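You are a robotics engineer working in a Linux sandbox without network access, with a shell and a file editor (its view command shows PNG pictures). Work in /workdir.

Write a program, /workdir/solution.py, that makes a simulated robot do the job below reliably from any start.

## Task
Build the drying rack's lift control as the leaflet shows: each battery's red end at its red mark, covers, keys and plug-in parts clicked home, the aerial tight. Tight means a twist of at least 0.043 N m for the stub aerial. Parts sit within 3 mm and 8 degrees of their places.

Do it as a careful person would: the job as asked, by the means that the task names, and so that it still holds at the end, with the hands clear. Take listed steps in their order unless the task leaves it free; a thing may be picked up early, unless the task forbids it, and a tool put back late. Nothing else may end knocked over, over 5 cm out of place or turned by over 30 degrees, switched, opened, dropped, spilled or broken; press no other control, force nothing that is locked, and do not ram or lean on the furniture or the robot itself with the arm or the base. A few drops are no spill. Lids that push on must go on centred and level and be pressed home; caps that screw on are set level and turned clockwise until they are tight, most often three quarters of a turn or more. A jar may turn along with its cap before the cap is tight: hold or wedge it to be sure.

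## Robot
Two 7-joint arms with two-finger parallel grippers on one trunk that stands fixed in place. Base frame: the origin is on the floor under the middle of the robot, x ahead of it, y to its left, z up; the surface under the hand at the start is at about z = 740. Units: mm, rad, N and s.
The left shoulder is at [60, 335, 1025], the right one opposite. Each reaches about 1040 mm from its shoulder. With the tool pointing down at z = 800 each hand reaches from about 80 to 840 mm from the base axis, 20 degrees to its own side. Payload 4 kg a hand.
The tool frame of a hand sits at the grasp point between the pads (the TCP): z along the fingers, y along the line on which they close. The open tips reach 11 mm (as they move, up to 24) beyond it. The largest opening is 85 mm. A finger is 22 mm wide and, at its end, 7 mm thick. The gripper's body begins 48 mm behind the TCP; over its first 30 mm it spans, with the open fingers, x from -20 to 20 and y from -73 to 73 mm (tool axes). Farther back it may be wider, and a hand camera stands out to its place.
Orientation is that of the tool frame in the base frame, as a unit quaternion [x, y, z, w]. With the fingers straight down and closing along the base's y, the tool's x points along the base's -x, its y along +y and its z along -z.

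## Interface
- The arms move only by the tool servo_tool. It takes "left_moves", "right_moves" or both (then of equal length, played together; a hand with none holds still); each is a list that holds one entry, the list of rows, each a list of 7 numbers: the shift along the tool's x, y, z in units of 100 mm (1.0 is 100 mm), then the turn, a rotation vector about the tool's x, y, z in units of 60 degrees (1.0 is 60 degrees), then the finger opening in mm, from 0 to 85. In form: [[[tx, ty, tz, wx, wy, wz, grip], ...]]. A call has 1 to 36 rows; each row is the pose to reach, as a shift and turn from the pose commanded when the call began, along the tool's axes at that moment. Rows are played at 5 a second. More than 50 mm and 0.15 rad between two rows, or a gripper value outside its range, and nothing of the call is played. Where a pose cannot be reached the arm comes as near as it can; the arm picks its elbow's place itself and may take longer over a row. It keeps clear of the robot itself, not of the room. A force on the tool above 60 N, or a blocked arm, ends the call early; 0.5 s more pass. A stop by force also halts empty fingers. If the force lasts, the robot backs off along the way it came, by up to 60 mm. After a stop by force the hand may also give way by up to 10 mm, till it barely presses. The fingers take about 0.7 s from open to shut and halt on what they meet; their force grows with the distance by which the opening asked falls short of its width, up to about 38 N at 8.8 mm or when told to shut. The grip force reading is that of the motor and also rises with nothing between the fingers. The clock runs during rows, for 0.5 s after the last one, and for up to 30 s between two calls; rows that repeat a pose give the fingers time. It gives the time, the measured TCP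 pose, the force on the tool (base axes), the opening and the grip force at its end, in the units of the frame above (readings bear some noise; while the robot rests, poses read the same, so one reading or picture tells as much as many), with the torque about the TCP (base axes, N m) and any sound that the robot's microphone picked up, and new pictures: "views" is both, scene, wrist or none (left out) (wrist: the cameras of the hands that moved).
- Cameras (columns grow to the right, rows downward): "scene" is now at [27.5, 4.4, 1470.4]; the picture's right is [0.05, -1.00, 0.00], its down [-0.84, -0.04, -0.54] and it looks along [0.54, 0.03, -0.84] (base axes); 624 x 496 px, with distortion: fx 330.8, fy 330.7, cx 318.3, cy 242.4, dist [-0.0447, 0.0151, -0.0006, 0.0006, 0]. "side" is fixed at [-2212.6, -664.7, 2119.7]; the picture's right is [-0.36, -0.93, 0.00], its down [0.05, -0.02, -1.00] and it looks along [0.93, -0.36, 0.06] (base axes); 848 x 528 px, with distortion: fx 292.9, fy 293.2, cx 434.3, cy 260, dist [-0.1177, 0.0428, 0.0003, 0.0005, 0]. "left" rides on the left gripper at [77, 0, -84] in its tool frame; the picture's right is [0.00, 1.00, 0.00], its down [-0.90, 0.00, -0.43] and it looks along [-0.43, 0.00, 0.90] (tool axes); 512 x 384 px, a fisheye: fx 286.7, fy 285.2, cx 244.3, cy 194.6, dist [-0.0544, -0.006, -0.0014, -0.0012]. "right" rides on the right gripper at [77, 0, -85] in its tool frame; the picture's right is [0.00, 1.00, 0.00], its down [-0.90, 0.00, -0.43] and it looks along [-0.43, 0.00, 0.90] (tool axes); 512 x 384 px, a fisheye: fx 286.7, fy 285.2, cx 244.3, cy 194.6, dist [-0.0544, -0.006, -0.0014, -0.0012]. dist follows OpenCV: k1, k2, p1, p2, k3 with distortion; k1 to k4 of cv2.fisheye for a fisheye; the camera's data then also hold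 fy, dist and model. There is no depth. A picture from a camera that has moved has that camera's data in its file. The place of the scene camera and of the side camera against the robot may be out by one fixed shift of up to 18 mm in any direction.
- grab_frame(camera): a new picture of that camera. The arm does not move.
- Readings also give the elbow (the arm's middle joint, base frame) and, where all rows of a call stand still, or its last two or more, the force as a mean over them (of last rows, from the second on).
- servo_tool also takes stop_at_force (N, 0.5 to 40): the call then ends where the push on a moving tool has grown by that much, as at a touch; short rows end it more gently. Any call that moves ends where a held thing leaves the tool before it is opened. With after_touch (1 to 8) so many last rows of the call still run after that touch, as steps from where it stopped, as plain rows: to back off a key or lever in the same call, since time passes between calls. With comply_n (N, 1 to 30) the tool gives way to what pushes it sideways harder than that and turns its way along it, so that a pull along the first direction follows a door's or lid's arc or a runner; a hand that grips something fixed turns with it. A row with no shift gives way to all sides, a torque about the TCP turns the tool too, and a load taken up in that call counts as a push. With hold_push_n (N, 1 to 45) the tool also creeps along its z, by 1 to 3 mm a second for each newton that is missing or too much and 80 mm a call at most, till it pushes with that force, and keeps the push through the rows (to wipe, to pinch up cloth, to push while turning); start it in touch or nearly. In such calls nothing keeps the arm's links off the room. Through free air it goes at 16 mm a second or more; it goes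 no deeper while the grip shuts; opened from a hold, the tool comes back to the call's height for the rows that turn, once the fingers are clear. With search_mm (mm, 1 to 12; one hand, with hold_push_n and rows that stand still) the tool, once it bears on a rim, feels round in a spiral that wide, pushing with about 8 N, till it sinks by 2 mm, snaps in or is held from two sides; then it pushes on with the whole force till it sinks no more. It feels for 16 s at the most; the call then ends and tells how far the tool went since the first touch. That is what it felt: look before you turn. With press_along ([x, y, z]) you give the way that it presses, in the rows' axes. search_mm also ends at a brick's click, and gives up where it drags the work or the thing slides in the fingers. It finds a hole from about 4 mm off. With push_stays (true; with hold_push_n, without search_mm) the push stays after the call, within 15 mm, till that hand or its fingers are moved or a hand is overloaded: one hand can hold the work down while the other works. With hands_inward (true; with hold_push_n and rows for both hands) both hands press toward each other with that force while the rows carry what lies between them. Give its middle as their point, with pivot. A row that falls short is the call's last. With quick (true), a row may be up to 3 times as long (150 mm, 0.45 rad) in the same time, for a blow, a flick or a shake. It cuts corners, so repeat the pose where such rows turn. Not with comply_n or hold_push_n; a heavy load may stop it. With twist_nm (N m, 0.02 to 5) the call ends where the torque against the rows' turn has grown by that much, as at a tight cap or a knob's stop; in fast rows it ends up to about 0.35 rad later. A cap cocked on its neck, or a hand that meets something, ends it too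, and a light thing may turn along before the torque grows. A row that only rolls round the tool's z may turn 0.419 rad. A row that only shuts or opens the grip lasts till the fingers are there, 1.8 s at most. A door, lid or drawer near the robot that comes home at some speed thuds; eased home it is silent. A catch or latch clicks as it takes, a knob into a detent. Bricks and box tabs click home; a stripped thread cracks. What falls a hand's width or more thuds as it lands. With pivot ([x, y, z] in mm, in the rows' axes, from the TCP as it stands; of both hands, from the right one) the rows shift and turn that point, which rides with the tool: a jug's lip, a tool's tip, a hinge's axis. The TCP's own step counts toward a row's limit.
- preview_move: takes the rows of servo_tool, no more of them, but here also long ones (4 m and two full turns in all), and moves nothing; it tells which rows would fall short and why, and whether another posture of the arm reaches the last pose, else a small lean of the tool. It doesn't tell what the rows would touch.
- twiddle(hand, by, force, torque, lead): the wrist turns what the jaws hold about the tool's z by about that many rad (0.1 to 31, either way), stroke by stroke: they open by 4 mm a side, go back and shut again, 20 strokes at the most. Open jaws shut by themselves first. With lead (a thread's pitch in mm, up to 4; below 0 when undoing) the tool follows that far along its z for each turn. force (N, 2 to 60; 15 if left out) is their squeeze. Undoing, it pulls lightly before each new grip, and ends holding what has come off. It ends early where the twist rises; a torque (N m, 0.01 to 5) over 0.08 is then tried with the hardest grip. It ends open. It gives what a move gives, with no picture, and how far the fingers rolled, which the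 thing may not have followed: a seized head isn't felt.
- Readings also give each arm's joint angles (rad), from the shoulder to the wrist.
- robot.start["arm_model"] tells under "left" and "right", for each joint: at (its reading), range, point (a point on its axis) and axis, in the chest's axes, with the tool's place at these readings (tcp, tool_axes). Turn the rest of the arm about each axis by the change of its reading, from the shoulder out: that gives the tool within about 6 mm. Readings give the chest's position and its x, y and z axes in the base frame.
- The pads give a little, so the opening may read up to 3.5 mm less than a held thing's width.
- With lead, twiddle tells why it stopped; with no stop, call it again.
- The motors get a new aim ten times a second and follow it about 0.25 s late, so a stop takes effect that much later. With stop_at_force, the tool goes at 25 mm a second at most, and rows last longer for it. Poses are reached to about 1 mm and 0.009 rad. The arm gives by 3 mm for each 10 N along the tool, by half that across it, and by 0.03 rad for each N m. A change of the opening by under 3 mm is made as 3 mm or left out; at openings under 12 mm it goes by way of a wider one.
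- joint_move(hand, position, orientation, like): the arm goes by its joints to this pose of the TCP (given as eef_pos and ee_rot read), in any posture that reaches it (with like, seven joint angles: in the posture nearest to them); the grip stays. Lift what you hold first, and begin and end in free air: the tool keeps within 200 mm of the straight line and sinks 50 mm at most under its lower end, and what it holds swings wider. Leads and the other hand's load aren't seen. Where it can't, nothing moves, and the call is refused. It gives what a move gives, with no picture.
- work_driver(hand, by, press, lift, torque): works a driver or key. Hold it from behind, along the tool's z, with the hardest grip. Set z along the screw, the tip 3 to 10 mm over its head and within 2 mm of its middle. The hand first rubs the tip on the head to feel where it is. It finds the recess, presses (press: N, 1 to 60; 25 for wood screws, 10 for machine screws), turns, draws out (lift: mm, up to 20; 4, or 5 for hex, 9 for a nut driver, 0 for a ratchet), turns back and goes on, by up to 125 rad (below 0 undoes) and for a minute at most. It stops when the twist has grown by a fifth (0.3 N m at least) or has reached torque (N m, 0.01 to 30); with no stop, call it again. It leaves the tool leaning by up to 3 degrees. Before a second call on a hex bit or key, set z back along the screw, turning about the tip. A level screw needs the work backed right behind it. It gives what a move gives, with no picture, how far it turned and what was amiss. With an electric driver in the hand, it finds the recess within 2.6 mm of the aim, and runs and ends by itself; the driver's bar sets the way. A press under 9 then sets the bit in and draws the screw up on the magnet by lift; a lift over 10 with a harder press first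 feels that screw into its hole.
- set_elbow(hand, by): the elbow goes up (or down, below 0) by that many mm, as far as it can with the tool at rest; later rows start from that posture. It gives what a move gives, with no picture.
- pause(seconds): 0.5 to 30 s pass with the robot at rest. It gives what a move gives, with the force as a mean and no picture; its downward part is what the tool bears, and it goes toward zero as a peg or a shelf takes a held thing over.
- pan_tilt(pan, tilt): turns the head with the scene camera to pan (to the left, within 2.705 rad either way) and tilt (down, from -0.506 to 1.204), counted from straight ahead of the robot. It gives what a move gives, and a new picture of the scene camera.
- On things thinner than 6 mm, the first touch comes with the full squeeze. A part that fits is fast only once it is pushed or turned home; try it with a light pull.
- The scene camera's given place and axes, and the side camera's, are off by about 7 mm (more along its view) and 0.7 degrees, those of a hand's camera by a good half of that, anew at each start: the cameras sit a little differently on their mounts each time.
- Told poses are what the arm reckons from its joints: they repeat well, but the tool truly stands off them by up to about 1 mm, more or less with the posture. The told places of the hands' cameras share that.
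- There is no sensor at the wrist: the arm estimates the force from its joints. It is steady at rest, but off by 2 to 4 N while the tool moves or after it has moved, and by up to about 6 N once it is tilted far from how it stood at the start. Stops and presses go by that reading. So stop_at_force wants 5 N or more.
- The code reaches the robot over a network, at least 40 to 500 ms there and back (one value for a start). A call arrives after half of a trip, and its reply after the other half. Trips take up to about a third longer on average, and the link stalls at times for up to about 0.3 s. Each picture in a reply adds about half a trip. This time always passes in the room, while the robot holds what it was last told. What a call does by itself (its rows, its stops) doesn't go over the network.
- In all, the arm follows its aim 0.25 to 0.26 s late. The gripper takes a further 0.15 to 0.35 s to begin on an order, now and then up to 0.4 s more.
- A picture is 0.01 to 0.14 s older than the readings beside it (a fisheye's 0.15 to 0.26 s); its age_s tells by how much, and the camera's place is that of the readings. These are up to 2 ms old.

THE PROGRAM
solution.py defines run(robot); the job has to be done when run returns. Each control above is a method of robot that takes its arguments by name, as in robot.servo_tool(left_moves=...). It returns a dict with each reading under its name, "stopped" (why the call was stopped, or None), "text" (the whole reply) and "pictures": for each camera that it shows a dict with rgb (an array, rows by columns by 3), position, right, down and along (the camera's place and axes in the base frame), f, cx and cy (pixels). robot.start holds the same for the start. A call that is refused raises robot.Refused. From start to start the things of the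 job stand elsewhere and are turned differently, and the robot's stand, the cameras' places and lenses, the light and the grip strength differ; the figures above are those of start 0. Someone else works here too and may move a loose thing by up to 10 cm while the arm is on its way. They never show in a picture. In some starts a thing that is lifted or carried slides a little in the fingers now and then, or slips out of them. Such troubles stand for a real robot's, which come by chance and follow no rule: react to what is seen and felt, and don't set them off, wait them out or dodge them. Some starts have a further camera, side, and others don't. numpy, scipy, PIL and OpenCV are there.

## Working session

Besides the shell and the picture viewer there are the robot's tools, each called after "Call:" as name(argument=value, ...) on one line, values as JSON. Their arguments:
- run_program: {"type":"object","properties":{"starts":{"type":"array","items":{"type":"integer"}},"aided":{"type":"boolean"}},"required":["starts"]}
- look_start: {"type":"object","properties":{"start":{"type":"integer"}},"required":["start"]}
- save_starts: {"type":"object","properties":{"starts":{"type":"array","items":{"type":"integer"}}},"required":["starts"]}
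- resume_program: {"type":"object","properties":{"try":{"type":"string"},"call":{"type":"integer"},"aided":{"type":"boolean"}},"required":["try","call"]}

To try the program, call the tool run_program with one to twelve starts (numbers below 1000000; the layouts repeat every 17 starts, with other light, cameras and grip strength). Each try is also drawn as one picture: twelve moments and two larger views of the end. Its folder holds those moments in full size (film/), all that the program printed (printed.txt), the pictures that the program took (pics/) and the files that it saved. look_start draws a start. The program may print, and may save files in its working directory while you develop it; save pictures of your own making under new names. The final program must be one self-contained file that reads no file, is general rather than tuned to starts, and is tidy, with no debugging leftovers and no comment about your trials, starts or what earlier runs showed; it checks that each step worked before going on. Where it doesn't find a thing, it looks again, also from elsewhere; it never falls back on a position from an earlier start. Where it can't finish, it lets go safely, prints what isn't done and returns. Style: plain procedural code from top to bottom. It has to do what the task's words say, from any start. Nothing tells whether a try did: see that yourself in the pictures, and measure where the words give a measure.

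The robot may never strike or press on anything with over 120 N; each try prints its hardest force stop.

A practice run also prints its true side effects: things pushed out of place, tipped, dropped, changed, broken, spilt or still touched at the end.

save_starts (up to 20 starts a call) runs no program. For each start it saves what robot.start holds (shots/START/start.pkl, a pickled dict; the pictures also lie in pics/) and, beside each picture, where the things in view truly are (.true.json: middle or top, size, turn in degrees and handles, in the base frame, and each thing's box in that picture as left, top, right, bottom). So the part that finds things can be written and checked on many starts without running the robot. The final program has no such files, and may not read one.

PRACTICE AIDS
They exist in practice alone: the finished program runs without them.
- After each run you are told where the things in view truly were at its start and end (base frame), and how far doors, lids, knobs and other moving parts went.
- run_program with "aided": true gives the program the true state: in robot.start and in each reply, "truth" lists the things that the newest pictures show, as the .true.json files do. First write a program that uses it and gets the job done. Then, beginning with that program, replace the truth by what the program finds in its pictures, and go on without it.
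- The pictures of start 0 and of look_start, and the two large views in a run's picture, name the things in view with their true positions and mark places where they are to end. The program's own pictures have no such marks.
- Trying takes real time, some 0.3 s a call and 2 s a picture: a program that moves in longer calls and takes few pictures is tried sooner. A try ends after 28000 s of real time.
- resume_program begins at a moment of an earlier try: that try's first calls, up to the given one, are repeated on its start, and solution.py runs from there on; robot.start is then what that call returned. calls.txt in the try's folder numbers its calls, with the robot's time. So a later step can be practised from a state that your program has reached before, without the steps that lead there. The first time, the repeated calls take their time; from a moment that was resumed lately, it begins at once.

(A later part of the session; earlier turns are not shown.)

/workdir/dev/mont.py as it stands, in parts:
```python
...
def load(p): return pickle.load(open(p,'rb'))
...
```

```bash
cd /workdir; ls; ls dev runs; wc -l dev/*.py; cat dev/lib0.py; cat dev/vis.py
```

```text
dev
pics
runs
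shots
solution.py
start0
dev:
cal1.py
cal2.py
cal3.py
cal4.py
cal5.py
fix0.pkl
lib0.py
m_board.py
m_shell.py
m_small.py
meas.py
mont.py
show.py
t1.py
und.py
vis.py

runs:
002_start3
003_start0
004_start0
005_start0
   26 dev/cal1.py
   30 dev/cal2.py
   21 dev/cal3.py
   16 dev/cal4.py
   23 dev/cal5.py
   51 dev/lib0.py
   14 dev/m_board.py
   17 dev/m_shell.py
   12 dev/m_small.py
   23 dev/meas.py
   20 dev/mont.py
    9 dev/show.py
   25 dev/t1.py
    7 dev/und.py
  132 dev/vis.py
  426 total
import numpy as np, pickle, json
from scipy.spatial.transform import Rotation as Rot
import cv2

class S: pass
def rz(a): return Rot.from_euler('z',a,degrees=True).as_matrix()
def ry(a): return Rot.from_euler('y',a,degrees=True).as_matrix()
def rx(a): return Rot.from_euler('x',a,degrees=True).as_matrix()
DOWN=np.diag([-1.,1,-1])
def init(robot):
    S.robot=robot; S.last=robot.start; S.n=0
    S.cmd={h:pose(h) for h in ('left','right')}
    S.grip={h:85. for h in ('left','right')}
def pose(h):
    return np.array(S.last[h+'_eef_pos'],float), Rot.from_quat(S.last[h+'_ee_rot']).as_matrix()
def rows_for(h,way,step=40.,turn=0.13):
    p0,R0=S.cmd[h]; rows=[]; p,R=p0,R0
    for (q,Q,g) in way:
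        q=np.array(q,float)
        rv=Rot.from_matrix(R.T@Q).as_rotvec()
        n=max(1,int(np.ceil(max(np.linalg.norm(q-p)/step,np.linalg.norm(rv)/turn))))
        for i in range(1,n+1):
            rows.append((p+(q-p)*i/n,R@Rot.from_rotvec(rv*i/n).as_matrix(),g))
        p,R=q,Q
    return rows
def play(h,rows,views='none',**kw):
    while rows:
        part,rows=rows[:36],rows[36:]
        p0,R0=S.cmd[h]
        rr=[list(R0.T@(p-p0)/100)+list(Rot.from_matrix(R0.T@R).as_rotvec()/(np.pi/3))+[float(g)] for p,R,g in part]
        r=S.robot.servo_tool(**{h+'_moves':[[[float(x) for x in w] for w in rr]]},views='none' if rows else views,**kw)
        S.last=r; S.grip[h]=part[-1][2]
        S.cmd[h]=part[-1][:2]
        if r['stopped']:
            S.cmd[h]=pose(h); print('stopped',r['stopped']); break
        if np.linalg.norm(S.cmd[h][0]-pose(h)[0])>3 and not kw:
            print('short',np.round(S.cmd[h][0]-pose(h)[0],1),r['text'][:200].replace('\n',' | ')); S.cmd[h]=pose(h)
    return r
def go(h,p,R,g=None,step=40.,turn=0.13,views='none',**kw):
    return play(h,rows_for(h,[(p,R,S.grip[h] if g is None else g)],step,turn),views,**kw)
def snap(h,name):
    r=S.robot.grab_frame(camera=h)
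    pic=r['pictures'][h]
    pickle.dump(dict(pic=pic,pose=pose(h),truth=r.get('truth'),grip=S.last[h+'_grip_width']),open(name+'.pkl','wb'))
    return r
CAM=np.array([77,0,-84.]); ALONG=np.array([-0.4285,0,0.9036])
def lookat(h,pt,R,d):
    return np.array(pt)-R@ALONG*d-R@CAM

def T(name,k=0):
    return [t for t in S.truth if t['name']==name][k]
import numpy as np, cv2, pickle, glob
from types import SimpleNamespace as NS
from scipy.spatial.transform import Rotation as Rot

def unit(v): return v/np.maximum(np.linalg.norm(v,axis=-1,keepdims=True),1e-9)
def frame(p=(0,0,0),R=None):
    T=np.eye(4); T[:3,3]=p
    if R is not None: T[:3,:3]=R
    return T
def turn(ax,deg): return Rot.from_euler(ax,deg,degrees=True).as_matrix()
def flat(x,y,z,yaw): return frame((x,y,z),turn('z',yaw))
def apply(T,P): return P@T[:3,:3].T+T[:3,3]
def nudge(d): return frame(d[:3],Rot.from_rotvec(d[3:]).as_matrix())
inv=np.linalg.inv

def rect(x,y,a,b): return np.array([[x-a/2,y-b/2],[x+a/2,y-b/2],[x+a/2,y+b/2],[x-a/2,y+b/2]])
def disc(x,y,d,n=24):
    t=np.arange(n)*2*np.pi/n
    return np.stack([x+d/2*1.004*np.cos(t),y+d/2*1.004*np.sin(t)],1)
def solid(lo,hi,z0,z1,colour,T=None,lines=True):
    n=len(lo); V=np.vstack([np.c_[lo,np.full(n,z0)],np.c_[hi,np.full(n,z1)]]).astype(float)
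    i=np.arange(n); j=(i+1)%n
    N=np.vstack([unit(np.cross(V[j]-V[i],V[i+n]-V[i])),[0,0,-1.],[0,0,1.]])
    if T is not None: V=apply(T,V); N=N@T[:3,:3].T
    faces=[[a,b,b+n,a+n] for a,b in zip(i,j)]+[list(i),list(i+n)]
    E=[(a,b,a,n,False) for a,b in zip(i,j)]+[(a+n,b+n,a,n+1,False) for a,b in zip(i,j)]+[(b,b+n,a,b,n>8) for a,b in zip(i,j)]
    return NS(V=V,N=N,D=np.array([N[k]@V[f[0]] for k,f in enumerate(faces)]),faces=faces,E=E if lines else [],colour=colour,solid=True)
def box(x,y,a,b,z0,z1,colour,**k): return solid(rect(x,y,a,b),rect(x,y,a,b),z0,z1,colour,**k)
def rod(x,y,d,z0,z1,colour,d1=None,**k): return solid(disc(x,y,d),disc(x,y,d1 or d),z0,z1,colour,**k)
def mark(poly,z,colour,T=None,up=1.):
    n=len(poly); V=np.c_[poly,np.full(n,z)].astype(float); N=np.array([[0,0,up]])
    if T is not None: V=apply(T,V); N=N@T[:3,:3].T
    return NS(V=V,N=N,D=N@V[0],faces=[list(range(n))],E=[(a,(a+1)%n,0,0,False) for a in range(n)],colour=colour,solid=False)
def model(pieces,step=2.0):
    P=[];A=[];N1=[];N2=[];SM=[];ID=[]
    for k,s in enumerate(pieces):
        for a,b,f,g,sm in s.E:
            d=s.V[b]-s.V[a]; L=np.linalg.norm(d); n=max(1,int(L/step+0.137))
            for t in (np.arange(n)+.5)/n:
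                P.append(s.V[a]+t*d);A.append(d/L);N1.append(s.N[f]);N2.append(s.N[g]);SM.append(sm);ID.append(k)
    return NS(pieces=pieces,P=np.array(P),A=np.array(A),N1=np.array(N1),N2=np.array(N2),smooth=np.array(SM),id=np.array(ID))
def hidden(pieces,eye,P,slack=0.25):
    out=np.zeros(len(P),bool); d=P-eye
    for s in pieces:
        if not s.solid: continue
        room=(s.D-slack*.3)-s.N@eye; rate=d@s.N.T
        t=room/np.where(np.abs(rate)<1e-9,1e-9,rate)
        out|=np.maximum(np.where(rate<0,t,0).max(1),0)<np.minimum(np.where(rate>=0,t,1).min(1),1-slack/100)
    return out
def visible(m,eye):
    v=unit(eye-m.P); a=(m.N1*v).sum(1); b=(m.N2*v).sum(1)
    ok=np.where(m.smooth,(a>0)!=(b>0),(a>0.02)|(b>0.02))
    i=np.flatnonzero(ok)
    return i[~hidden(m.pieces,eye,m.P[i])]
def lens(pic,c):
    r=np.hypot(c[...,0],c[...,1]); th=np.arctan2(r,c[...,2]); k=pic['dist']; q=th*th
    s=th*(1+q*(k[0]+q*(k[1]+q*(k[2]+q*k[3]))))/np.maximum(r,1e-9)
    return np.stack([pic['cx']+pic['f']*c[...,0]*s,pic['cy']+pic['fy']*c[...,1]*s],-1)
def view(pic,tool=None,grip=85.):
    R=Rot.from_matrix(np.array([pic['right'],pic['down'],pic['along']]).T).as_matrix()
    img=cv2.GaussianBlur(pic['rgb'].astype(np.float32),(0,0),0.6)
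    return NS(pic=pic,told=frame(pic['position'],R),img=img,fix=np.eye(4),tool=tool,grip=grip)
def cam(v): return v.told@v.fix
def pixels(v,P,T=None):
    return lens(v.pic,apply(inv(cam(v))@(np.eye(4) if T is None else T),P))
def sample(img,uv):
    return cv2.remap(img,uv[...,0].astype(np.float32),uv[...,1].astype(np.float32),cv2.INTER_CUBIC,borderMode=cv2.BORDER_REPLICATE)
def inside(v,uv,m=6):
    h,w=v.img.shape[:2]
    return (uv[...,0]>m)&(uv[...,0]<w-m)&(uv[...,1]>m)&(uv[...,1]<h-m)&(np.hypot(uv[...,0]-v.pic['cx'],uv[...,1]-v.pic['cy'])<270)
def tipz(g): return 11+13*np.sqrt(max(0,1-(g/85)**2))
def fingers(g):
    z=tipz(g)
    return [box(0,s*(g/2+8),28,20,-60,z+3,'k') for s in (-1,1)]
def edges(v,m,T,reach,mask=True):
    eye=(inv(T)@cam(v))[:3,3]; i=visible(m,eye)
    if mask and v.tool is not None:
        X=inv(v.tool)
        i=i[~hidden(fingers(v.grip),(X@cam(v))[:3,3],apply(X@T,m.P[i]))]
    uv=pixels(v,m.P[i],T); ok=inside(v,uv); i=i[ok]; uv=uv[ok]
    if len(i)==0: return i,uv,uv,np.zeros(0)
    t=unit(pixels(v,m.P[i]+.2*m.A[i],T)-uv); n=t[:,::-1]*[1,-1]
    s=np.arange(-reach-1,reach+1.01,.5)
    prof=sum(sample(v.img,uv[:,None]+s[None,:,None]*n[:,None]+k*t[:,None]) for k in (-1.2,0,1.2))/3
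    g=np.linalg.norm(prof[:,2:]-prof[:,:-2],axis=2); s=s[1:-1]
    peak=(g[:,1:-1]>=g[:,2:])&(g[:,1:-1]>g[:,:-2])
    k=1+np.argmax(peak*np.sqrt(g[:,1:-1])*np.exp(-.5*(s[1:-1]/(.7*reach))**2),1); r=np.arange(len(i))
    a,b,c=g[r,k-1],g[r,k],g[r,k+1]
    off=s[k]+.25*np.clip((a-c)/np.minimum(a-2*b+c,-1e-6),-2,2)
    w=peak[r,k-1]*b**2/(b**2+10.**2)
    return i,uv+off[:,None]*n,n,w
def draw(v,m,T,c,wmm,W,H,gamma=.7,col=(0,255,255)):
    C=cam(v); c=np.array(c,float); a=c-C[:3,3]; d=np.linalg.norm(a); a/=d
    r=unit(-C[:3,0]+a*(C[:3,0]@a)); dn=np.cross(a,r)
    u,w=np.meshgrid((np.arange(W)-W/2)*wmm/W,(np.arange(H)-H/2)*wmm/W)
    im=sample(v.pic['rgb'][...,::-1].copy(),pixels(v,c+u[...,None]*r+w[...,None]*dn))
    im=(255*(im/255.)**gamma).astype(np.uint8)
    for mm,TT in (zip(m,T) if isinstance(m,list) else [(m,T)]):
        if mm is None: continue
        P=apply(TT,mm.P[visible(mm,(inv(TT)@C)[:3,3])])-C[:3,3]
        for x,y in np.stack([P@r,P@dn],1)*(d/(P@a))[:,None]*W/wmm+[W/2,H/2]:
            if abs(x)<1e4 and abs(y)<1e4: cv2.circle(im,(int(x*16),int(y*16)),14,col,-1,cv2.LINE_AA,4)
    return im
def grid(ims,n):
    ims=list(ims)
    while len(ims)%n: ims.append(ims[0]*0)
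    return np.vstack([np.hstack(ims[i:i+n]) for i in range(0,len(ims),n)])
def loadv(f):
    d=pickle.load(open(f,'rb')); v=view(d['pic'],frame(*d['pose']),d['grip']); v.truth=d['truth']; v.name=f
    return v

def adjust(items,x0,setx,reaches,prior=None,verbose=False,c=0.6):
    """generic: setx(x) -> list of (view,model,T)"""
    x=np.array(x0,float)
    for reach in reaches:
        L=setx(x); obs=[edges(v,m,T,reach) for v,m,T in L]
        def res(x):
            out=[]
            for (v,m,T),(i,q,n,w) in zip(setx(x,lazy=True),obs):
                out.append(((pixels(v,m.P[i],T)-q)*n).sum(1))
            return np.concatenate(out)
        W=np.concatenate([o[3] for o in obs]); r0=res(x)
        J=np.stack([(res(x+np.eye(len(x))[k]*1e-3)-r0)/1e-3 for k in range(len(x))],1)
        d=np.zeros(len(x)); pr=np.zeros(len(x)) if prior is None else 1/np.array(prior)**2
        for it in range(8):
            r=r0+J@d; w=W/(1+(r/max(c,reach/5))**2)
            H=(J*w[:,None]).T@J+np.diag(pr+1e-4)
            d=-np.linalg.solve(H,(J*w[:,None]).T@r0+pr*(x-x0))
        x=x+d
        if verbose: print(reach,len(r),'med',np.round(np.median(np.abs(r[W>.5])),3))
    setx(x)
    return x,np.sqrt(np.diag(np.linalg.inv(H)))
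```

```bash
cd /workdir; cat shots/0/pics/000_scene.true.json | head -c 6000; echo; ls start0 start0/pics shots/0 shots/0/pics
```

```text
{"time_s": 0.0, "things": [{"name": "control back shell", "centre": [583.0, 55.0, 748.0], "size": [200.0, 58.0, 17.0], "yaw": -52.0, "tilt": 0, "foot_top_z": [740.0, 757.0], "box": [273, 190, 344, 237]}, {"name": "battery", "centre": [371.0, 180.0, 747.0], "size": [50.0, 14.0, 14.0], "yaw": 112.0, "tilt": 135, "foot_top_z": [737.0, 757.0], "box": [243, 272, 263, 283]}, {"name": "battery", "centre": [501.0, 151.0, 747.0], "size": [50.0, 14.0, 14.0], "yaw": 48.0, "tilt": 0, "foot_top_z": [740.0, 754.0], "box": [264, 228, 279, 242]}, {"name": "circuit board", "centre": [327.0, 49.0, 753.0], "size": [122.0, 49.0, 26.0], "yaw": -59.0, "tilt": 0, "foot_top_z": [740.0, 766.0], "box": [278, 279, 332, 317]}, {"name": "radio module", "centre": [442.0, -130.0, 745.0], "size": [30.0, 14.0, 10.0], "yaw": -6.0, "tilt": 0, "foot_top_z": [740.0, 749.0], "box": [374, 253, 380, 266]}, {"name": "buzzer", "centre": [385.0, -53.0, 745.0], "size": [14.0, 14.0, 10.0], "yaw": 7.0, "tilt": 0, "foot_top_z": [740.0, 750.0], "box": [345, 275, 350, 281]}, {"name": "control face plate", "centre": [486.0, -63.0, 749.0], "size": [130.0, 58.0, 18.0], "yaw": -39.0, "tilt": 0, "foot_top_z": [740.0, 757.0], "box": [327, 221, 375, 267]}, {"name": "battery cover", "centre": [743.0, -134.0, 749.0], "size": [69.0, 58.0, 18.0], "yaw": 75.0, "tilt": 0, "foot_top_z": [740.0, 757.0], "box": [361, 163, 388, 185]}, {"name": "dimmer wheel", "centre": [598.0, -154.0, 747.0], "size": [20.0, 20.0, 15.0], "yaw": 104.0, "tilt": 0, "foot_top_z": [740.0, 755.0], "box": [379, 207, 387, 215]}, {"name": "stub aerial", "centre": [642.0, -104.0, 748.0], "size": [19.0, 19.0, 48.0], "yaw": 97.0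, "tilt": 99, "foot_top_z": [734.0, 761.0], "box": [357, 194, 374, 201]}, {"name": "green key cap", "centre": [455.0, 63.0, 748.0], "size": [16.0, 16.0, 21.0], "yaw": 70.0, "tilt": 90, "foot_top_z": [740.0, 756.0], "box": [298, 246, 308, 256]}, {"name": "red key cap", "centre": [715.0, -35.0, 748.0], "size": [16.0, 16.0, 21.0], "yaw": 31.0, "tilt": 90, "foot_top_z": [740.0, 756.0], "box": [338, 174, 346, 184]}, {"name": "blue key cap", "centre": [541.0, -172.0, 748.0], "size": [16.0, 16.0, 21.0], "yaw": -97.0, "tilt": 90, "foot_top_z": [740.0, 756.0], "box": [387, 224, 395, 232]}, {"name": "yellow key cap", "centre": [564.0, -251.0, 748.0], "size": [16.0, 16.0, 21.0], "yaw": -38.0, "tilt": 90, "foot_top_z": [740.0, 756.0], "box": [414, 217, 424, 228]}, {"name": "control leaflet", "centre": [678.0, 140.0, 887.0], "size": [420.0, 126.0, 293.0], "yaw": -45.0, "tilt": 0, "foot_top_z": [740.0, 1033.0], "box": [185, 63, 348, 239]}, {"name": "battery rest", "centre": [444.0, 189.0, 743.0], "size": [44.0, 80.0, 7.0], "yaw": -45.0, "tilt": 0, "foot_top_z": [740.0, 747.0], "box": [239, 239, 270, 269]}]}
shots/0:
pics
start.pkl

shots/0/pics:
000_left.json
000_left.png
000_left.true.json
000_right.json
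000_right.png
000_right.true.json
000_scene.json
000_scene.png
000_scene.true.json
000_side.json
000_side.png
000_side.true.json

start0:
pics

start0/pics:
000_left.json
000_left.png
000_right.json
000_right.png
000_scene.json
000_scene.png
000_side.json
000_side.png
```

View /workdir/start0/pics/000_scene.png

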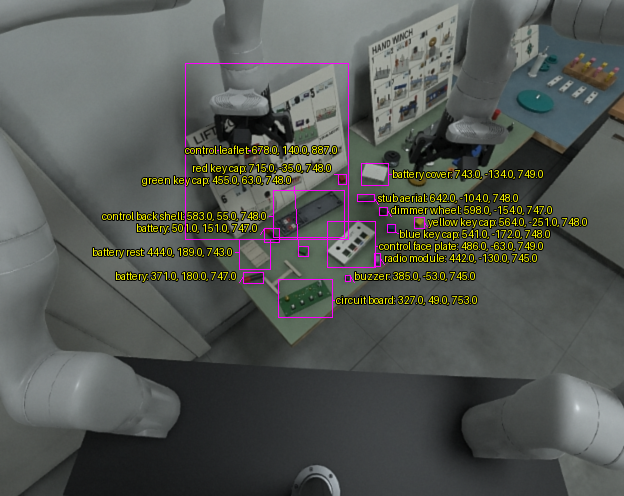

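```bash
cd /workdir; cat solution.py | sed -n 50,140p; cat dev/meas.py dev/m_shell.py dev/m_board.py dev/m_small.py dev/cal5.py; ls runs/004_start0 | head -100; cat runs/005_start0/calls.txt | head -20
```

```text
def T(name,k=0):
    return [t for t in S.truth if t['name']==name][k]
def run(robot):
    init(robot); S.truth=robot.start['truth']
    def log(h,tag): print(tag,np.round(pose(h)[0],2),np.round(pose(h)[0]-S.cmd[h][0],2),S.last[h+'_contact_force'],S.last[h+'_moment'],S.last[h+'_grip_width'],S.last[h+'_finger_force'],S.last['clock'])
    c=np.array(T('control face plate')['centre'])+[0,0,8]
    go('right',[400,-420,1050],DOWN)
    for h,yaws in (('left',(10,90,170)),('right',(0,-80,-160))):
        go(h,[480,-30,950],rz(yaws[0])@DOWN)
        k=0
        for yaw in yaws:
            for (a,b,d) in ((0,0,230),(25,0,170),(0,22,175),(0,-22,175),(-20,0,170)):
                R=rz(yaw)@ry(a)@rx(b)@DOWN
                p=lookat(h,c,R,d)+R[:,0]*-20
                if p[2]<805: p[2]=805
                go(h,p,R); snap(h,'cal_%s_%02d'%(h,k)); k+=1
        go(h,[450,-30,900],rz(yaws[1])@DOWN)
        spot=[430,5] if h=='left' else [520,-130]
        R=rz(45 if h=='left' else -45)@DOWN
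        go(h,spot+[830],R)
        for g in (85,70,58,40,28,16,0):
            go(h,spot+[830],R,g); S.last=robot.pause(seconds=0.8); snap(h,'fing_%s_%02d'%(h,g)); log(h,'open %d'%g)
        if h=='left':
            for g in (0,16,28):
                go(h,spot+[775],R,g); S.last=robot.pause(seconds=0.8); log(h,'above')
                go(h,spot+[752],R,g,step=1.5,stop_at_force=6); log(h,'touch %d'%g)
                go(h,S.cmd[h][0]+[0,0,10],R); log(h,'up'); S.cmd[h]=pose(h)
            go(h,spot+[830],R,85)
            for i in range(5): go(h,S.cmd[h][0],R); log(h,'still')
            for i in range(8): go(h,S.cmd[h][0]+[0.25,0,0],R); log(h,'x+')
            for i in range(6): go(h,S.cmd[h][0]+[0,0,-2],R); log(h,'z-')
            for i in range(4): go(h,S.cmd[h][0]+[0,0,10*(-1)**i],R); log(h,'z+-')
            go(h,[450,50,1000],rz(20)@DOWN); go(h,[380,230,1000],rz(20)@DOWN)
    h='right'
    go(h,[430,-100,1000],rz(-20)@DOWN)
    for j,(g,yl) in enumerate(((85,0),(16,0),(16,90),(85,90),(58,90),(0,90))):
        go('left',[380,200,950],rz(yl)@DOWN,g)
        R=rz(90)@ry(-65)@DOWN
        if j==0:
            print(robot.preview_move(right_moves=[[[0,0,0,0,0,0,85]]]))
        R=rx(65)@DOWN
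        go(h,[410,20,1000],R,85); snap(h,'hand_%d'%j); print('other',pose('left'))
        pickle.dump((pose('left'),S.last['left_grip_width']),open('hand_%d_left.pk'%j,'wb'))
import sys; sys.path.insert(0,'/workdir/dev')
from vis import *
np.set_printoptions(precision=2,suppress=True,linewidth=160)
FIX=pickle.load(open('dev/fix0.pkl','rb'))
def d6(y): return nudge(np.r_[y[:3],np.radians(y[3:6])])
def measure(files,h,build,p0,T0,sd=1.5,out='/tmp/a.png',w=120,W=600,H=450,n=3,centre=None,show=None,rounds=3,first=(8,6,4),g=.55):
    V=[loadv(f) for f in files]
    for v in V: v.fix=FIX[h]
    keys=list(p0); cache={}
    def mod(x):
        k=tuple(x)
        if k not in cache: cache[k]=build(NS(**dict(zip(keys,x))))
        return cache[k]
    p=np.array(list(p0.values()),float); m=mod(p)
    x,_=adjust(None,np.zeros(6),lambda y,lazy=False:[(v,m,T0@d6(y)) for v in V],first,prior=[3,3,1,.3,.3,2]); T=T0@d6(x); print('pose',x)
    Ts=[T]*len(V)
    for r in range(rounds):
        m=mod(p)
        Ts=[T@d6(adjust(None,np.zeros(6),lambda y,lazy=False:[(v,m,T@d6(y))],[3,2],prior=[.3,.3,.3,.1,.1,.1])[0]) for v in V]
        p,s=adjust(None,p,lambda x,lazy=False:[(v,mod(x),t) for v,t in zip(V,Ts)],[4,3,2] if r==0 else [3,2],prior=[sd]*len(p))
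    print({k:round(float(a),1) for k,a in zip(keys,p)})
    m=mod(p); idx=show or range(len(V))
    cv2.imwrite(out,grid([draw(V[i],m,Ts[i],apply(Ts[i],np.array(centre(V[i]) if centre else [0,0,5.])),w,W,H,g) for i in idx],n))
from meas import *
def build(p):
    s=[box(0,0,200,58,0,p.fl,'g',lines=False)]
    for k in (-1,1):
        s+=[box(0,k*(29-p.t/2),200,p.t,0,p.h,'g'),box(k*(100-p.t/2),0,p.t,58-2*p.t,0,p.h,'g')]
        for j in (-1,1):
            s+=[box(p.bx+j*p.cx,k*p.by,p.ct,p.cw,p.fl,p.ch,'g'),box(p.bx+j*p.rx,k*p.by,p.rt,p.rw,p.fl,p.rh,'g')]
            s+=[mark(rect(p.bx+j*p.mw/2,k*p.by,p.mw,p.mh),p.fl+.1,'r')]
            for i in (-1,1): s+=[box(p.bx+j*p.px,k*p.by+i*p.py,p.pl,p.pt,p.fl,p.ph,'g')]
    s+=[box(p.dx,0,p.dt,58-2*p.t,p.fl,p.dh,'g')]
    for x,y,peg in ((p.x0,p.y0,1),(p.x0,p.y1,1),(p.x1,p.y1,1),(p.x2,p.y2,0),(p.x3,0,0)):
        s+=[rod(x,y,p.bd,p.fl,p.bh,'g')]
        if peg: s+=[rod(x,y,p.gd,p.bh,p.gh,'g',d1=p.gd2)]
    return model(s,1.5)
p0=dict(fl=2,t=2.5,h=9,bx=-65,by=12,cx=26.5,ct=1.5,cw=8,ch=15,rx=13,rt=5,rw=20,rh=4,mw=10,mh=13,px=16,py=8.5,pl=5.5,pt=3,ph=15,dx=-30,dt=2.5,dh=9,x0=-21,y0=16,y1=-16,x1=91,x2=91,y2=16,x3=35,bd=9,bh=7,gd=4,gd2=3,gh=13)
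D='runs/004_start0/'
measure(sorted(glob.glob(D+'bay*'))+sorted(glob.glob(D+'shell*')),'left',build,p0,flat(583,55,740,-52),centre=lambda v:[-62,0,5.] if 'bay' in v.name else [35,0,5.],show=[0,2,3,4,8,11],w=125)
from meas import *
def build(p):
    s=[box(0,0,p.L,p.W,-p.t,0,'g')]
    for k in range(4):
        x=p.kx+(k-1.5)*p.pitch
        s+=[box(x,p.ky,p.sb,p.sb,0,p.sh,'k'),box(x,p.ky,p.st,p.st,p.sh,p.sz,'w')]
    for x,y in ((-p.hx,p.hy),(-p.hx,-p.hy),(p.hx,-p.hy)): s+=[mark(disc(x,y,p.hd),0,'k')]
    s+=[rod(p.ax,p.ay,p.ad,0,p.ah,'y'),rod(p.ax,p.ay,p.ad2,p.ah,p.ah2,'y',d1=p.ad3)]
    s+=[rod(p.wx,p.wy,p.wd,0,p.wh,'y'),rod(p.wx,p.wy,p.wd2,p.wh,p.wh2,'y')]
    s+=[box(p.r0,p.ry,p.rw,p.rw,0,p.rh,'y'),box(p.r1,p.ry,p.rw,p.rw,0,p.rh,'y'),rod(p.bx,p.by,p.bd,0,p.bh,'y')]
    return model(s,1.2)
p0=dict(L=122,W=49,t=2,kx=0,pitch=24,ky=-11.5,sb=10,sh=4,st=5,sz=11,hx=56.3,hy=16.6,hd=5,ax=-40,ay=12.5,ad=9,ah=16,ad2=6,ad3=4,ah2=24,wx=47,wy=12.5,wd=12,wh=6,wd2=5,wh2=24,r0=-17,r1=1,ry=12.5,rw=3,rh=5,bx=21,by=12.5,bd=4,bh=5)
D='runs/004_start0/'
measure(sorted(glob.glob(D+'board*')),'left',build,p0,flat(308,53,742,-72),show=[0,2,4,6,3,7],w=135,W=900,H=520,n=2,rounds=4,first=(12,10,8,6,4))
from meas import *
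D='runs/004_start0/'; G=lambda s: sorted(glob.glob(D+s+'*pkl'))
K=dict(w=40,W=300,H=300,n=6,rounds=3,first=(10,8,6,4),centre=lambda v:[0,0,0.])
measure(G('blue'),'right',lambda p:model([box(0,0,p.a,p.a,-p.h/2,p.h/2,'b'),mark(rect(0,0,p.s,p.s),-p.h/2,'k',up=-1.)],1),dict(a=16,h=21,s=5.3),frame((541,-172,748),turn('z',-97)@turn('y',90)),out='/tmp/1.png',**K)
measure(G('radio'),'right',lambda p:model([box(0,0,p.L,p.W,-4.7,p.h-4.7,'b'),mark(rect(0,0,p.a,p.b),p.h-4.7,'k')],1),dict(L=30,W=14,h=9.3,a=15,b=10),flat(442,-130,744.7,-6),out='/tmp/2.png',**K)
measure(G('buzzer'),'left',lambda p:model([rod(0,0,p.d,-5,p.h-5,'b'),rod(0,0,p.d,p.h-5,p.h2-5,'b',d1=p.d2),mark(disc(0,0,p.s),p.h2-5,'k')],1),dict(d=14,h=8,h2=9.8,d2=10,s=3),flat(385,-53,745,0),out='/tmp/3.png',**K)
measure(G('wheel'),'right',lambda p:model([rod(0,0,p.d,-7.5,p.h-7.5,'b')],1),dict(d=20,h=14.5),flat(598,-154,747.5,0),out='/tmp/4.png',**K)
K['w']=60
measure(G('aerial'),'right',lambda p:model([rod(0,0,p.d,-24,p.h-24,'b'),rod(0,0,p.d1,p.h-24,p.h2-24,'b',d1=p.d2),rod(0,0,p.d2,p.h2-24,p.h3-24,'b',d1=p.d3)],1),dict(d=18,d1=18,h=18,h2=23,d2=9.5,d3=7,h3=47.5),frame((641,-105,747.5),turn('z',97)@turn('y',99)),out='/tmp/5.png',**K)
measure(G('bat_'),'left',lambda p:model([rod(0,0,p.d,p.z0,p.z1,'b'),rod(0,0,p.d,p.z1,p.z2,'b')],1),dict(d=14,z0=-25,z1=9,z2=24),frame((501,151,747),turn('z',48)@turn('y',90)),out='/tmp/6.png',**K)
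im=[cv2.imread('/tmp/%d.png'%k) for k in range(1,7)]
cv2.imwrite('/tmp/a.png',np.vstack([im[0],im[1],np.hstack([im[2][:,:900],im[3][:,:900]]),np.hstack([im[4][:,:1200],im[5][:,:600]])]))
import sys; sys.path.insert(0,'/workdir/dev')
from vis import *
np.set_printoptions(precision=2,suppress=True,linewidth=160)
FIX=pickle.load(open('dev/fix0.pkl','rb'))
def pads(g,z,t=6.7,w=22):
    m=model([box(0,s*(g/2+t/2),w,t,z-37.5,z,'k') for s in (-1,1)],1.0)
    keep=m.P[:,2]>z-30
    for k in ('P','A','N1','N2','smooth','id'): setattr(m,k,getattr(m,k)[keep])
    return m
ims=[]
for h in ('left','right'):
    V=[loadv('runs/005_start0/fing_%s_%02d.pkl'%(h,g)) for g in (85,70,58,40,28,16)]
    Ts=[v.tool for v in V]
    for v in V: v.tool=None
    M=[pads(v.grip,10.3+np.sqrt(57.15**2-(v.grip/2-5)**2)-43) for v in V]
    def f(x,lazy=False):
        for v in V: v.fix=FIX[h]@nudge(np.r_[x[:3],np.radians(x[3:])])
        return list(zip(V,M,Ts))
    f(np.zeros(6))
    ims+=[draw(V[k],M[k],Ts[k],apply(Ts[k],np.array([0,V[k].grip/2,10.])),45,450,450,.5) for k in (0,5)]
    x,sd=adjust(None,np.zeros(6),f,[10,8,6,5,4,3,2,2],prior=[5,5,5,.5,.5,.5],verbose=False); print(h,x,sd)
    ims+=[draw(V[k],M[k],Ts[k],apply(Ts[k],np.array([0,V[k].grip/2,10.])),45,450,450,.5) for k in (0,5)]
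cv2.imwrite('/tmp/a.png',grid(ims,4))
aerial_-83_0.pkl
aerial_-83_1.pkl
aerial_7_0.pkl
aerial_7_1.pkl
bat_-20_0.pkl
bat_-20_1.pkl
bay_-20_0.pkl
bay_-20_1.pkl
bay_130_0.pkl
bay_130_1.pkl
bay_45_0.pkl
bay_45_1.pkl
blue_-187_0.pkl
blue_-187_1.pkl
blue_-7_0.pkl
blue_-7_1.pkl
blue_-97_0.pkl
blue_-97_1.pkl
board_121_0.pkl
board_121_1.pkl
board_211_0.pkl
board_211_1.pkl
board_301_0.pkl
board_301_1.pkl
board_31_0.pkl
board_31_1.pkl
brest_-20_0.pkl
brest_-20_1.pkl
brest_45_0.pkl
brest_45_1.pkl
buzzer_121_0.pkl
buzzer_121_1.pkl
buzzer_31_0.pkl
buzzer_31_1.pkl
calls.txt
cover_-15_0.pkl
cover_-15_1.pkl
cover_-75_0.pkl
cover_-75_1.pkl
film
film.png
green_-20_0.pkl
green_-20_1.pkl
green_160_0.pkl
green_160_1.pkl
green_250_0.pkl
green_250_1.pkl
green_70_0.pkl
green_70_1.pkl
pics
plate_-20_0.pkl
plate_-20_1.pkl
plate_141_0.pkl
plate_141_1.pkl
plate_231_0.pkl
plate_231_1.pkl
plate_51_0.pkl
plate_51_1.pkl
printed.txt
radio_-180_0.pkl
radio_-180_1.pkl
radio_-90_0.pkl
radio_-90_1.pkl
radio_0_0.pkl
radio_0_1.pkl
shell_-20_0.pkl
shell_-20_1.pkl
shell_130_0.pkl
shell_130_1.pkl
shell_45_0.pkl
shell_45_1.pkl
solution.py
wheel_-90_0.pkl
wheel_-90_1.pkl
wheel_0_0.pkl
wheel_0_1.pkl
1 1.9 s servo_tool
2 3.6 s servo_tool
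3 4.8 s servo_tool
4 5.0 s grab_frame
5 6.7 s servo_tool
6 6.9 s grab_frame
7 8.9 s servo_tool
8 9.1 s grab_frame
9 11.5 s servo_tool
10 11.7 s grab_frame
11 13.3 s servo_tool
12 13.6 s grab_frame
13 16.8 s servo_tool
14 17.0 s grab_frame
15 18.6 s servo_tool
16 18.8 s grab_frame
17 20.9 s servo_tool
18 21.1 s grab_frame
19 23.3 s servo_tool
20 23.5 s grab_frame
```

```bash
cd /workdir; python3 -c "
import pickle,numpy as np,json
np.set_printoptions(precision=1,suppress=True,linewidth=200)
d=pickle.load(open('shots/0/start.pkl','rb'))
print(list(d.keys()))
for h in ('left','right'):
    m=d['arm_model'][h]
    print(type(m), m.keys() if isinstance(m,dict) else len(m))
    print(json.dumps(m)[:1200])
for s in range(17):
    d=pickle.load(open('shots/%d/start.pkl'%s,'rb'))
    print(s,d['chest position'],np.array(d['chest axes'])[0],d['left_eef_pos'],d['right_eef_pos'],d['left_elbow'],d['right_elbow'],list(d['pictures']))
"; python3 -c "
import pickle,numpy as np
np.set_printoptions(precision=4,suppress=True)
print(pickle.load(open('/workdir/dev/fix0.pkl','rb')))"
```

```text
['stopped', 'text', 'clock', 'left_eef_pos', 'left_ee_rot', 'left_contact_force', 'left_moment', 'left_grip_width', 'left_finger_force', 'left_joint angles', 'left_elbow', 'right_eef_pos', 'right_ee_rot', 'right_contact_force', 'right_moment', 'right_grip_width', 'right_finger_force', 'right_joint angles', 'right_elbow', 'chest position', 'chest axes', 'head pan, tilt', 'pictures', 'arm_model']
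<class 'dict'> dict_keys(['at', 'range', 'point', 'axis', 'slides', 'tcp', 'tool_axes'])
{"at": [-0.02356, 0.56182, -0.6901, 1.30987, 0.35238, 1.39277, 2.48866], "range": [[-3.05433, 3.05433], [-2.19911, 2.19911], [-3.05433, 3.05433], [0.03491, 2.53073], [-3.05433, 3.05433], [-2.04204, 2.04204], [-3.05433, 3.05433]], "point": [[60.0, 330.0, -128.4], [59.9, 335.4, 0.0], [171.8, 344.4, 178.0], [280.5, 342.0, 358.3], [440.2, 212.6, 323.2], [523.0, 149.3, 304.3], [522.7, 149.4, 136.8]], "axis": [[0.0, 0.0, -1.0], [-0.0235, 0.9997, 0.0], [0.5326, 0.0125, 0.8463], [0.5204, 0.7837, -0.3391], [0.7823, -0.5968, -0.1786], [0.6066, 0.795, 0.0005], [-0.0009, 0.0013, -1.0]], "slides": [false, false, false, false, false, false, false], "tcp": [522.6, 149.5, -5.2], "tool_axes": [[-1.0, -0.0012, 0.0009], [-0.0012, 1.0, 0.0013], [-0.0009, 0.0013, -1.0]]}
<class 'dict'> dict_keys(['at', 'range', 'point', 'axis', 'slides', 'tcp', 'tool_axes'])
{"at": [-0.31957, 0.51574, -0.88733, 1.5118, 0.40684, 1.30847, 2.53108], "range": [[-3.05433, 3.05433], [-2.19911, 2.19911], [-3.05433, 3.05433], [0.03491, 2.53073], [-3.05433, 3.05433], [-2.04204, 2.04204], [-3.05433, 3.05433]], "point": [[60.0, -330.0, -128.4], [58.3, -335.1, 0.0], [154.8, -373.8, 183.0], [250.5, -401.2, 368.5], [412.6, -280.7, 316.8], [496.3, -221.9, 289.3], [496.2, -221.7, 121.8]], "axis": [[0.0, 0.0, 1.0], [0.3142, 0.9494, 0.0], [-0.4682, 0.155, -0.8699], [-0.442, 0.8114, 0.3824], [-0.7914, -0.5534, 0.2596], [-0.573, 0.8195, 0.0003], [0.0005, -0.0001, 1.0]], "slides": [false, false, false, false, false, false, false], "tcp": [496.1, -221.7, -20.2], "tool_axes": [[-1.0, 0.0004, 0.0005], [0.0004, 1.0, 0.0001], [-0.0005, 0.0001, -1.0]]}
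0 [0.2, 0.0, 1024.9] [1. 0. 0.] [522.7, 149.7, 1019.7] [495.9, -221.8, 1004.6] [280.0, 342.0, 1382.8] [250.0, -401.2, 1393.0] ['scene', 'right', 'left', 'side']
1 [0.1, -0.2, 1024.7] [1. 0. 0.] [494.6, 225.7, 979.0] [560.7, -298.9, 988.9] [263.0, 414.9, 1384.0] [298.1, -467.1, 1344.1] ['scene', 'right', 'left']
2 [0.0, 0.1, 1024.6] [1. 0. 0.] [529.5, 120.2, 992.6] [542.1, -350.2, 1001.5] [300.1, 324.2, 1370.1] [262.9, -221.1, 1376.9] ['scene', 'right', 'left']
3 [0.1, 0.0, 1024.9] [1. 0. 0.] [492.6, 227.9, 1006.2] [500.9, -212.2, 1041.5] [226.9, 368.0, 1408.9] [265.0, -419.0, 1382.0] ['scene', 'right', 'left', 'side']
4 [-0.0, 0.1, 1024.9] [1. 0. 0.] [510.0, 188.4, 1014.8] [417.5, -192.4, 1077.3] [261.0, 369.0, 1392.1] [176.0, -390.0, 1424.9] ['scene', 'right', 'left']
5 [-0.0, 0.1, 1024.9] [1. 0. 0.] [536.6, 81.2, 1031.3] [451.3, -304.3, 1080.1] [297.1, 282.1, 1369.0] [192.9, -485.0, 1393.1] ['scene', 'right', 'left', 'side']
6 [-0.0, 0.1, 1024.8] [1. 0. 0.] [483.4, 249.8, 993.3] [435.2, -147.3, 1078.9] [241.8, 433.0, 1389.9] [192.2, -343.0, 1424.1] ['scene', 'right', 'left']
7 [0.1, -0.0, 1024.8] [1. 0. 0.] [427.2, 169.0, 1064.7] [419.0, -189.4, 1071.2] [164.1, 330.9, 1432.1] [175.9, -383.0, 1426.1] ['scene', 'right', 'left']
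8 [0.0, -0.3, 1024.8] [1. 0. 0.] [517.5, 165.8, 1020.2] [503.4, -205.9, 1034.6] [263.0, 340.0, 1392.9] [267.1, -410.9, 1382.1] ['scene', 'right', 'left']
9 [0.2, -0.1, 1024.7] [1. 0. 0.] [549.4, 302.4, 993.0] [429.7, -163.7, 1056.3] [284.1, 463.0, 1355.1] [186.0, -353.9, 1426.0] ['scene', 'right', 'left']
10 [-0.3, -0.0, 1024.7] [1. 0. 0.] [489.0, 237.4, 1030.0] [517.6, -165.3, 1009.2] [217.1, 378.0, 1411.9] [276.0, -354.9, 1384.9] ['scene', 'right', 'left']
11 [0.1, -0.1, 1024.9] [1. 0. 0.] [447.6, 104.7, 1077.3] [531.0, -333.7, 989.3] [199.9, 296.1, 1420.0] [291.0, -536.9, 1309.1] ['scene', 'right', 'left']
12 [0.1, -0.1, 1025.0] [1. 0. 0.] [418.5, 189.3, 1080.7] [501.7, -208.1, 1020.3] [208.0, 422.1, 1408.0] [271.9, -419.0, 1377.2] ['scene', 'right', 'left']
13 [0.1, -0.1, 1024.9] [1. 0. 0.] [432.7, 157.4, 1064.6] [498.3, -217.1, 1025.2] [209.9, 375.9, 1415.9] [247.9, -396.9, 1395.9] ['scene', 'right', 'left']
14 [-0.1, 0.0, 1025.0] [1. 0. 0.] [502.3, 208.7, 1026.1] [502.6, -206.4, 1018.6] [259.9, 403.0, 1388.0] [261.0, -398.9, 1388.1] ['scene', 'right', 'left', 'side']
15 [0.1, -0.1, 1024.8] [1. 0. 0.] [493.3, 228.1, 1060.3] [513.6, -177.2, 1017.8] [225.9, 390.0, 1406.9] [269.0, -364.8, 1388.9] ['scene', 'right', 'left', 'side']
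16 [0.2, -0.1, 1024.8] [1. 0. 0.] [507.4, 193.4, 1025.8] [486.4, -242.4, 994.0] [255.9, 372.9, 1394.9] [272.9, -467.2, 1361.1] ['scene', 'right', 'left', 'side']
{'left': array([[ 1.    ,  0.0082,  0.0044, -3.458 ],
       [-0.0082,  0.9998,  0.0182, -4.2231],
       [-0.0043, -0.0182,  0.9998,  5.476 ],
       [ 0.    ,  0.    ,  0.    ,  1.    ]]), 'right': array([[ 0.9999, -0.0116, -0.0053,  1.3334],
       [ 0.0116,  0.9999, -0.0006, -4.1601],
       [ 0.0053,  0.0005,  1.    , -2.8136],
       [ 0.    ,  0.    ,  0.    ,  1.    ]])}
```

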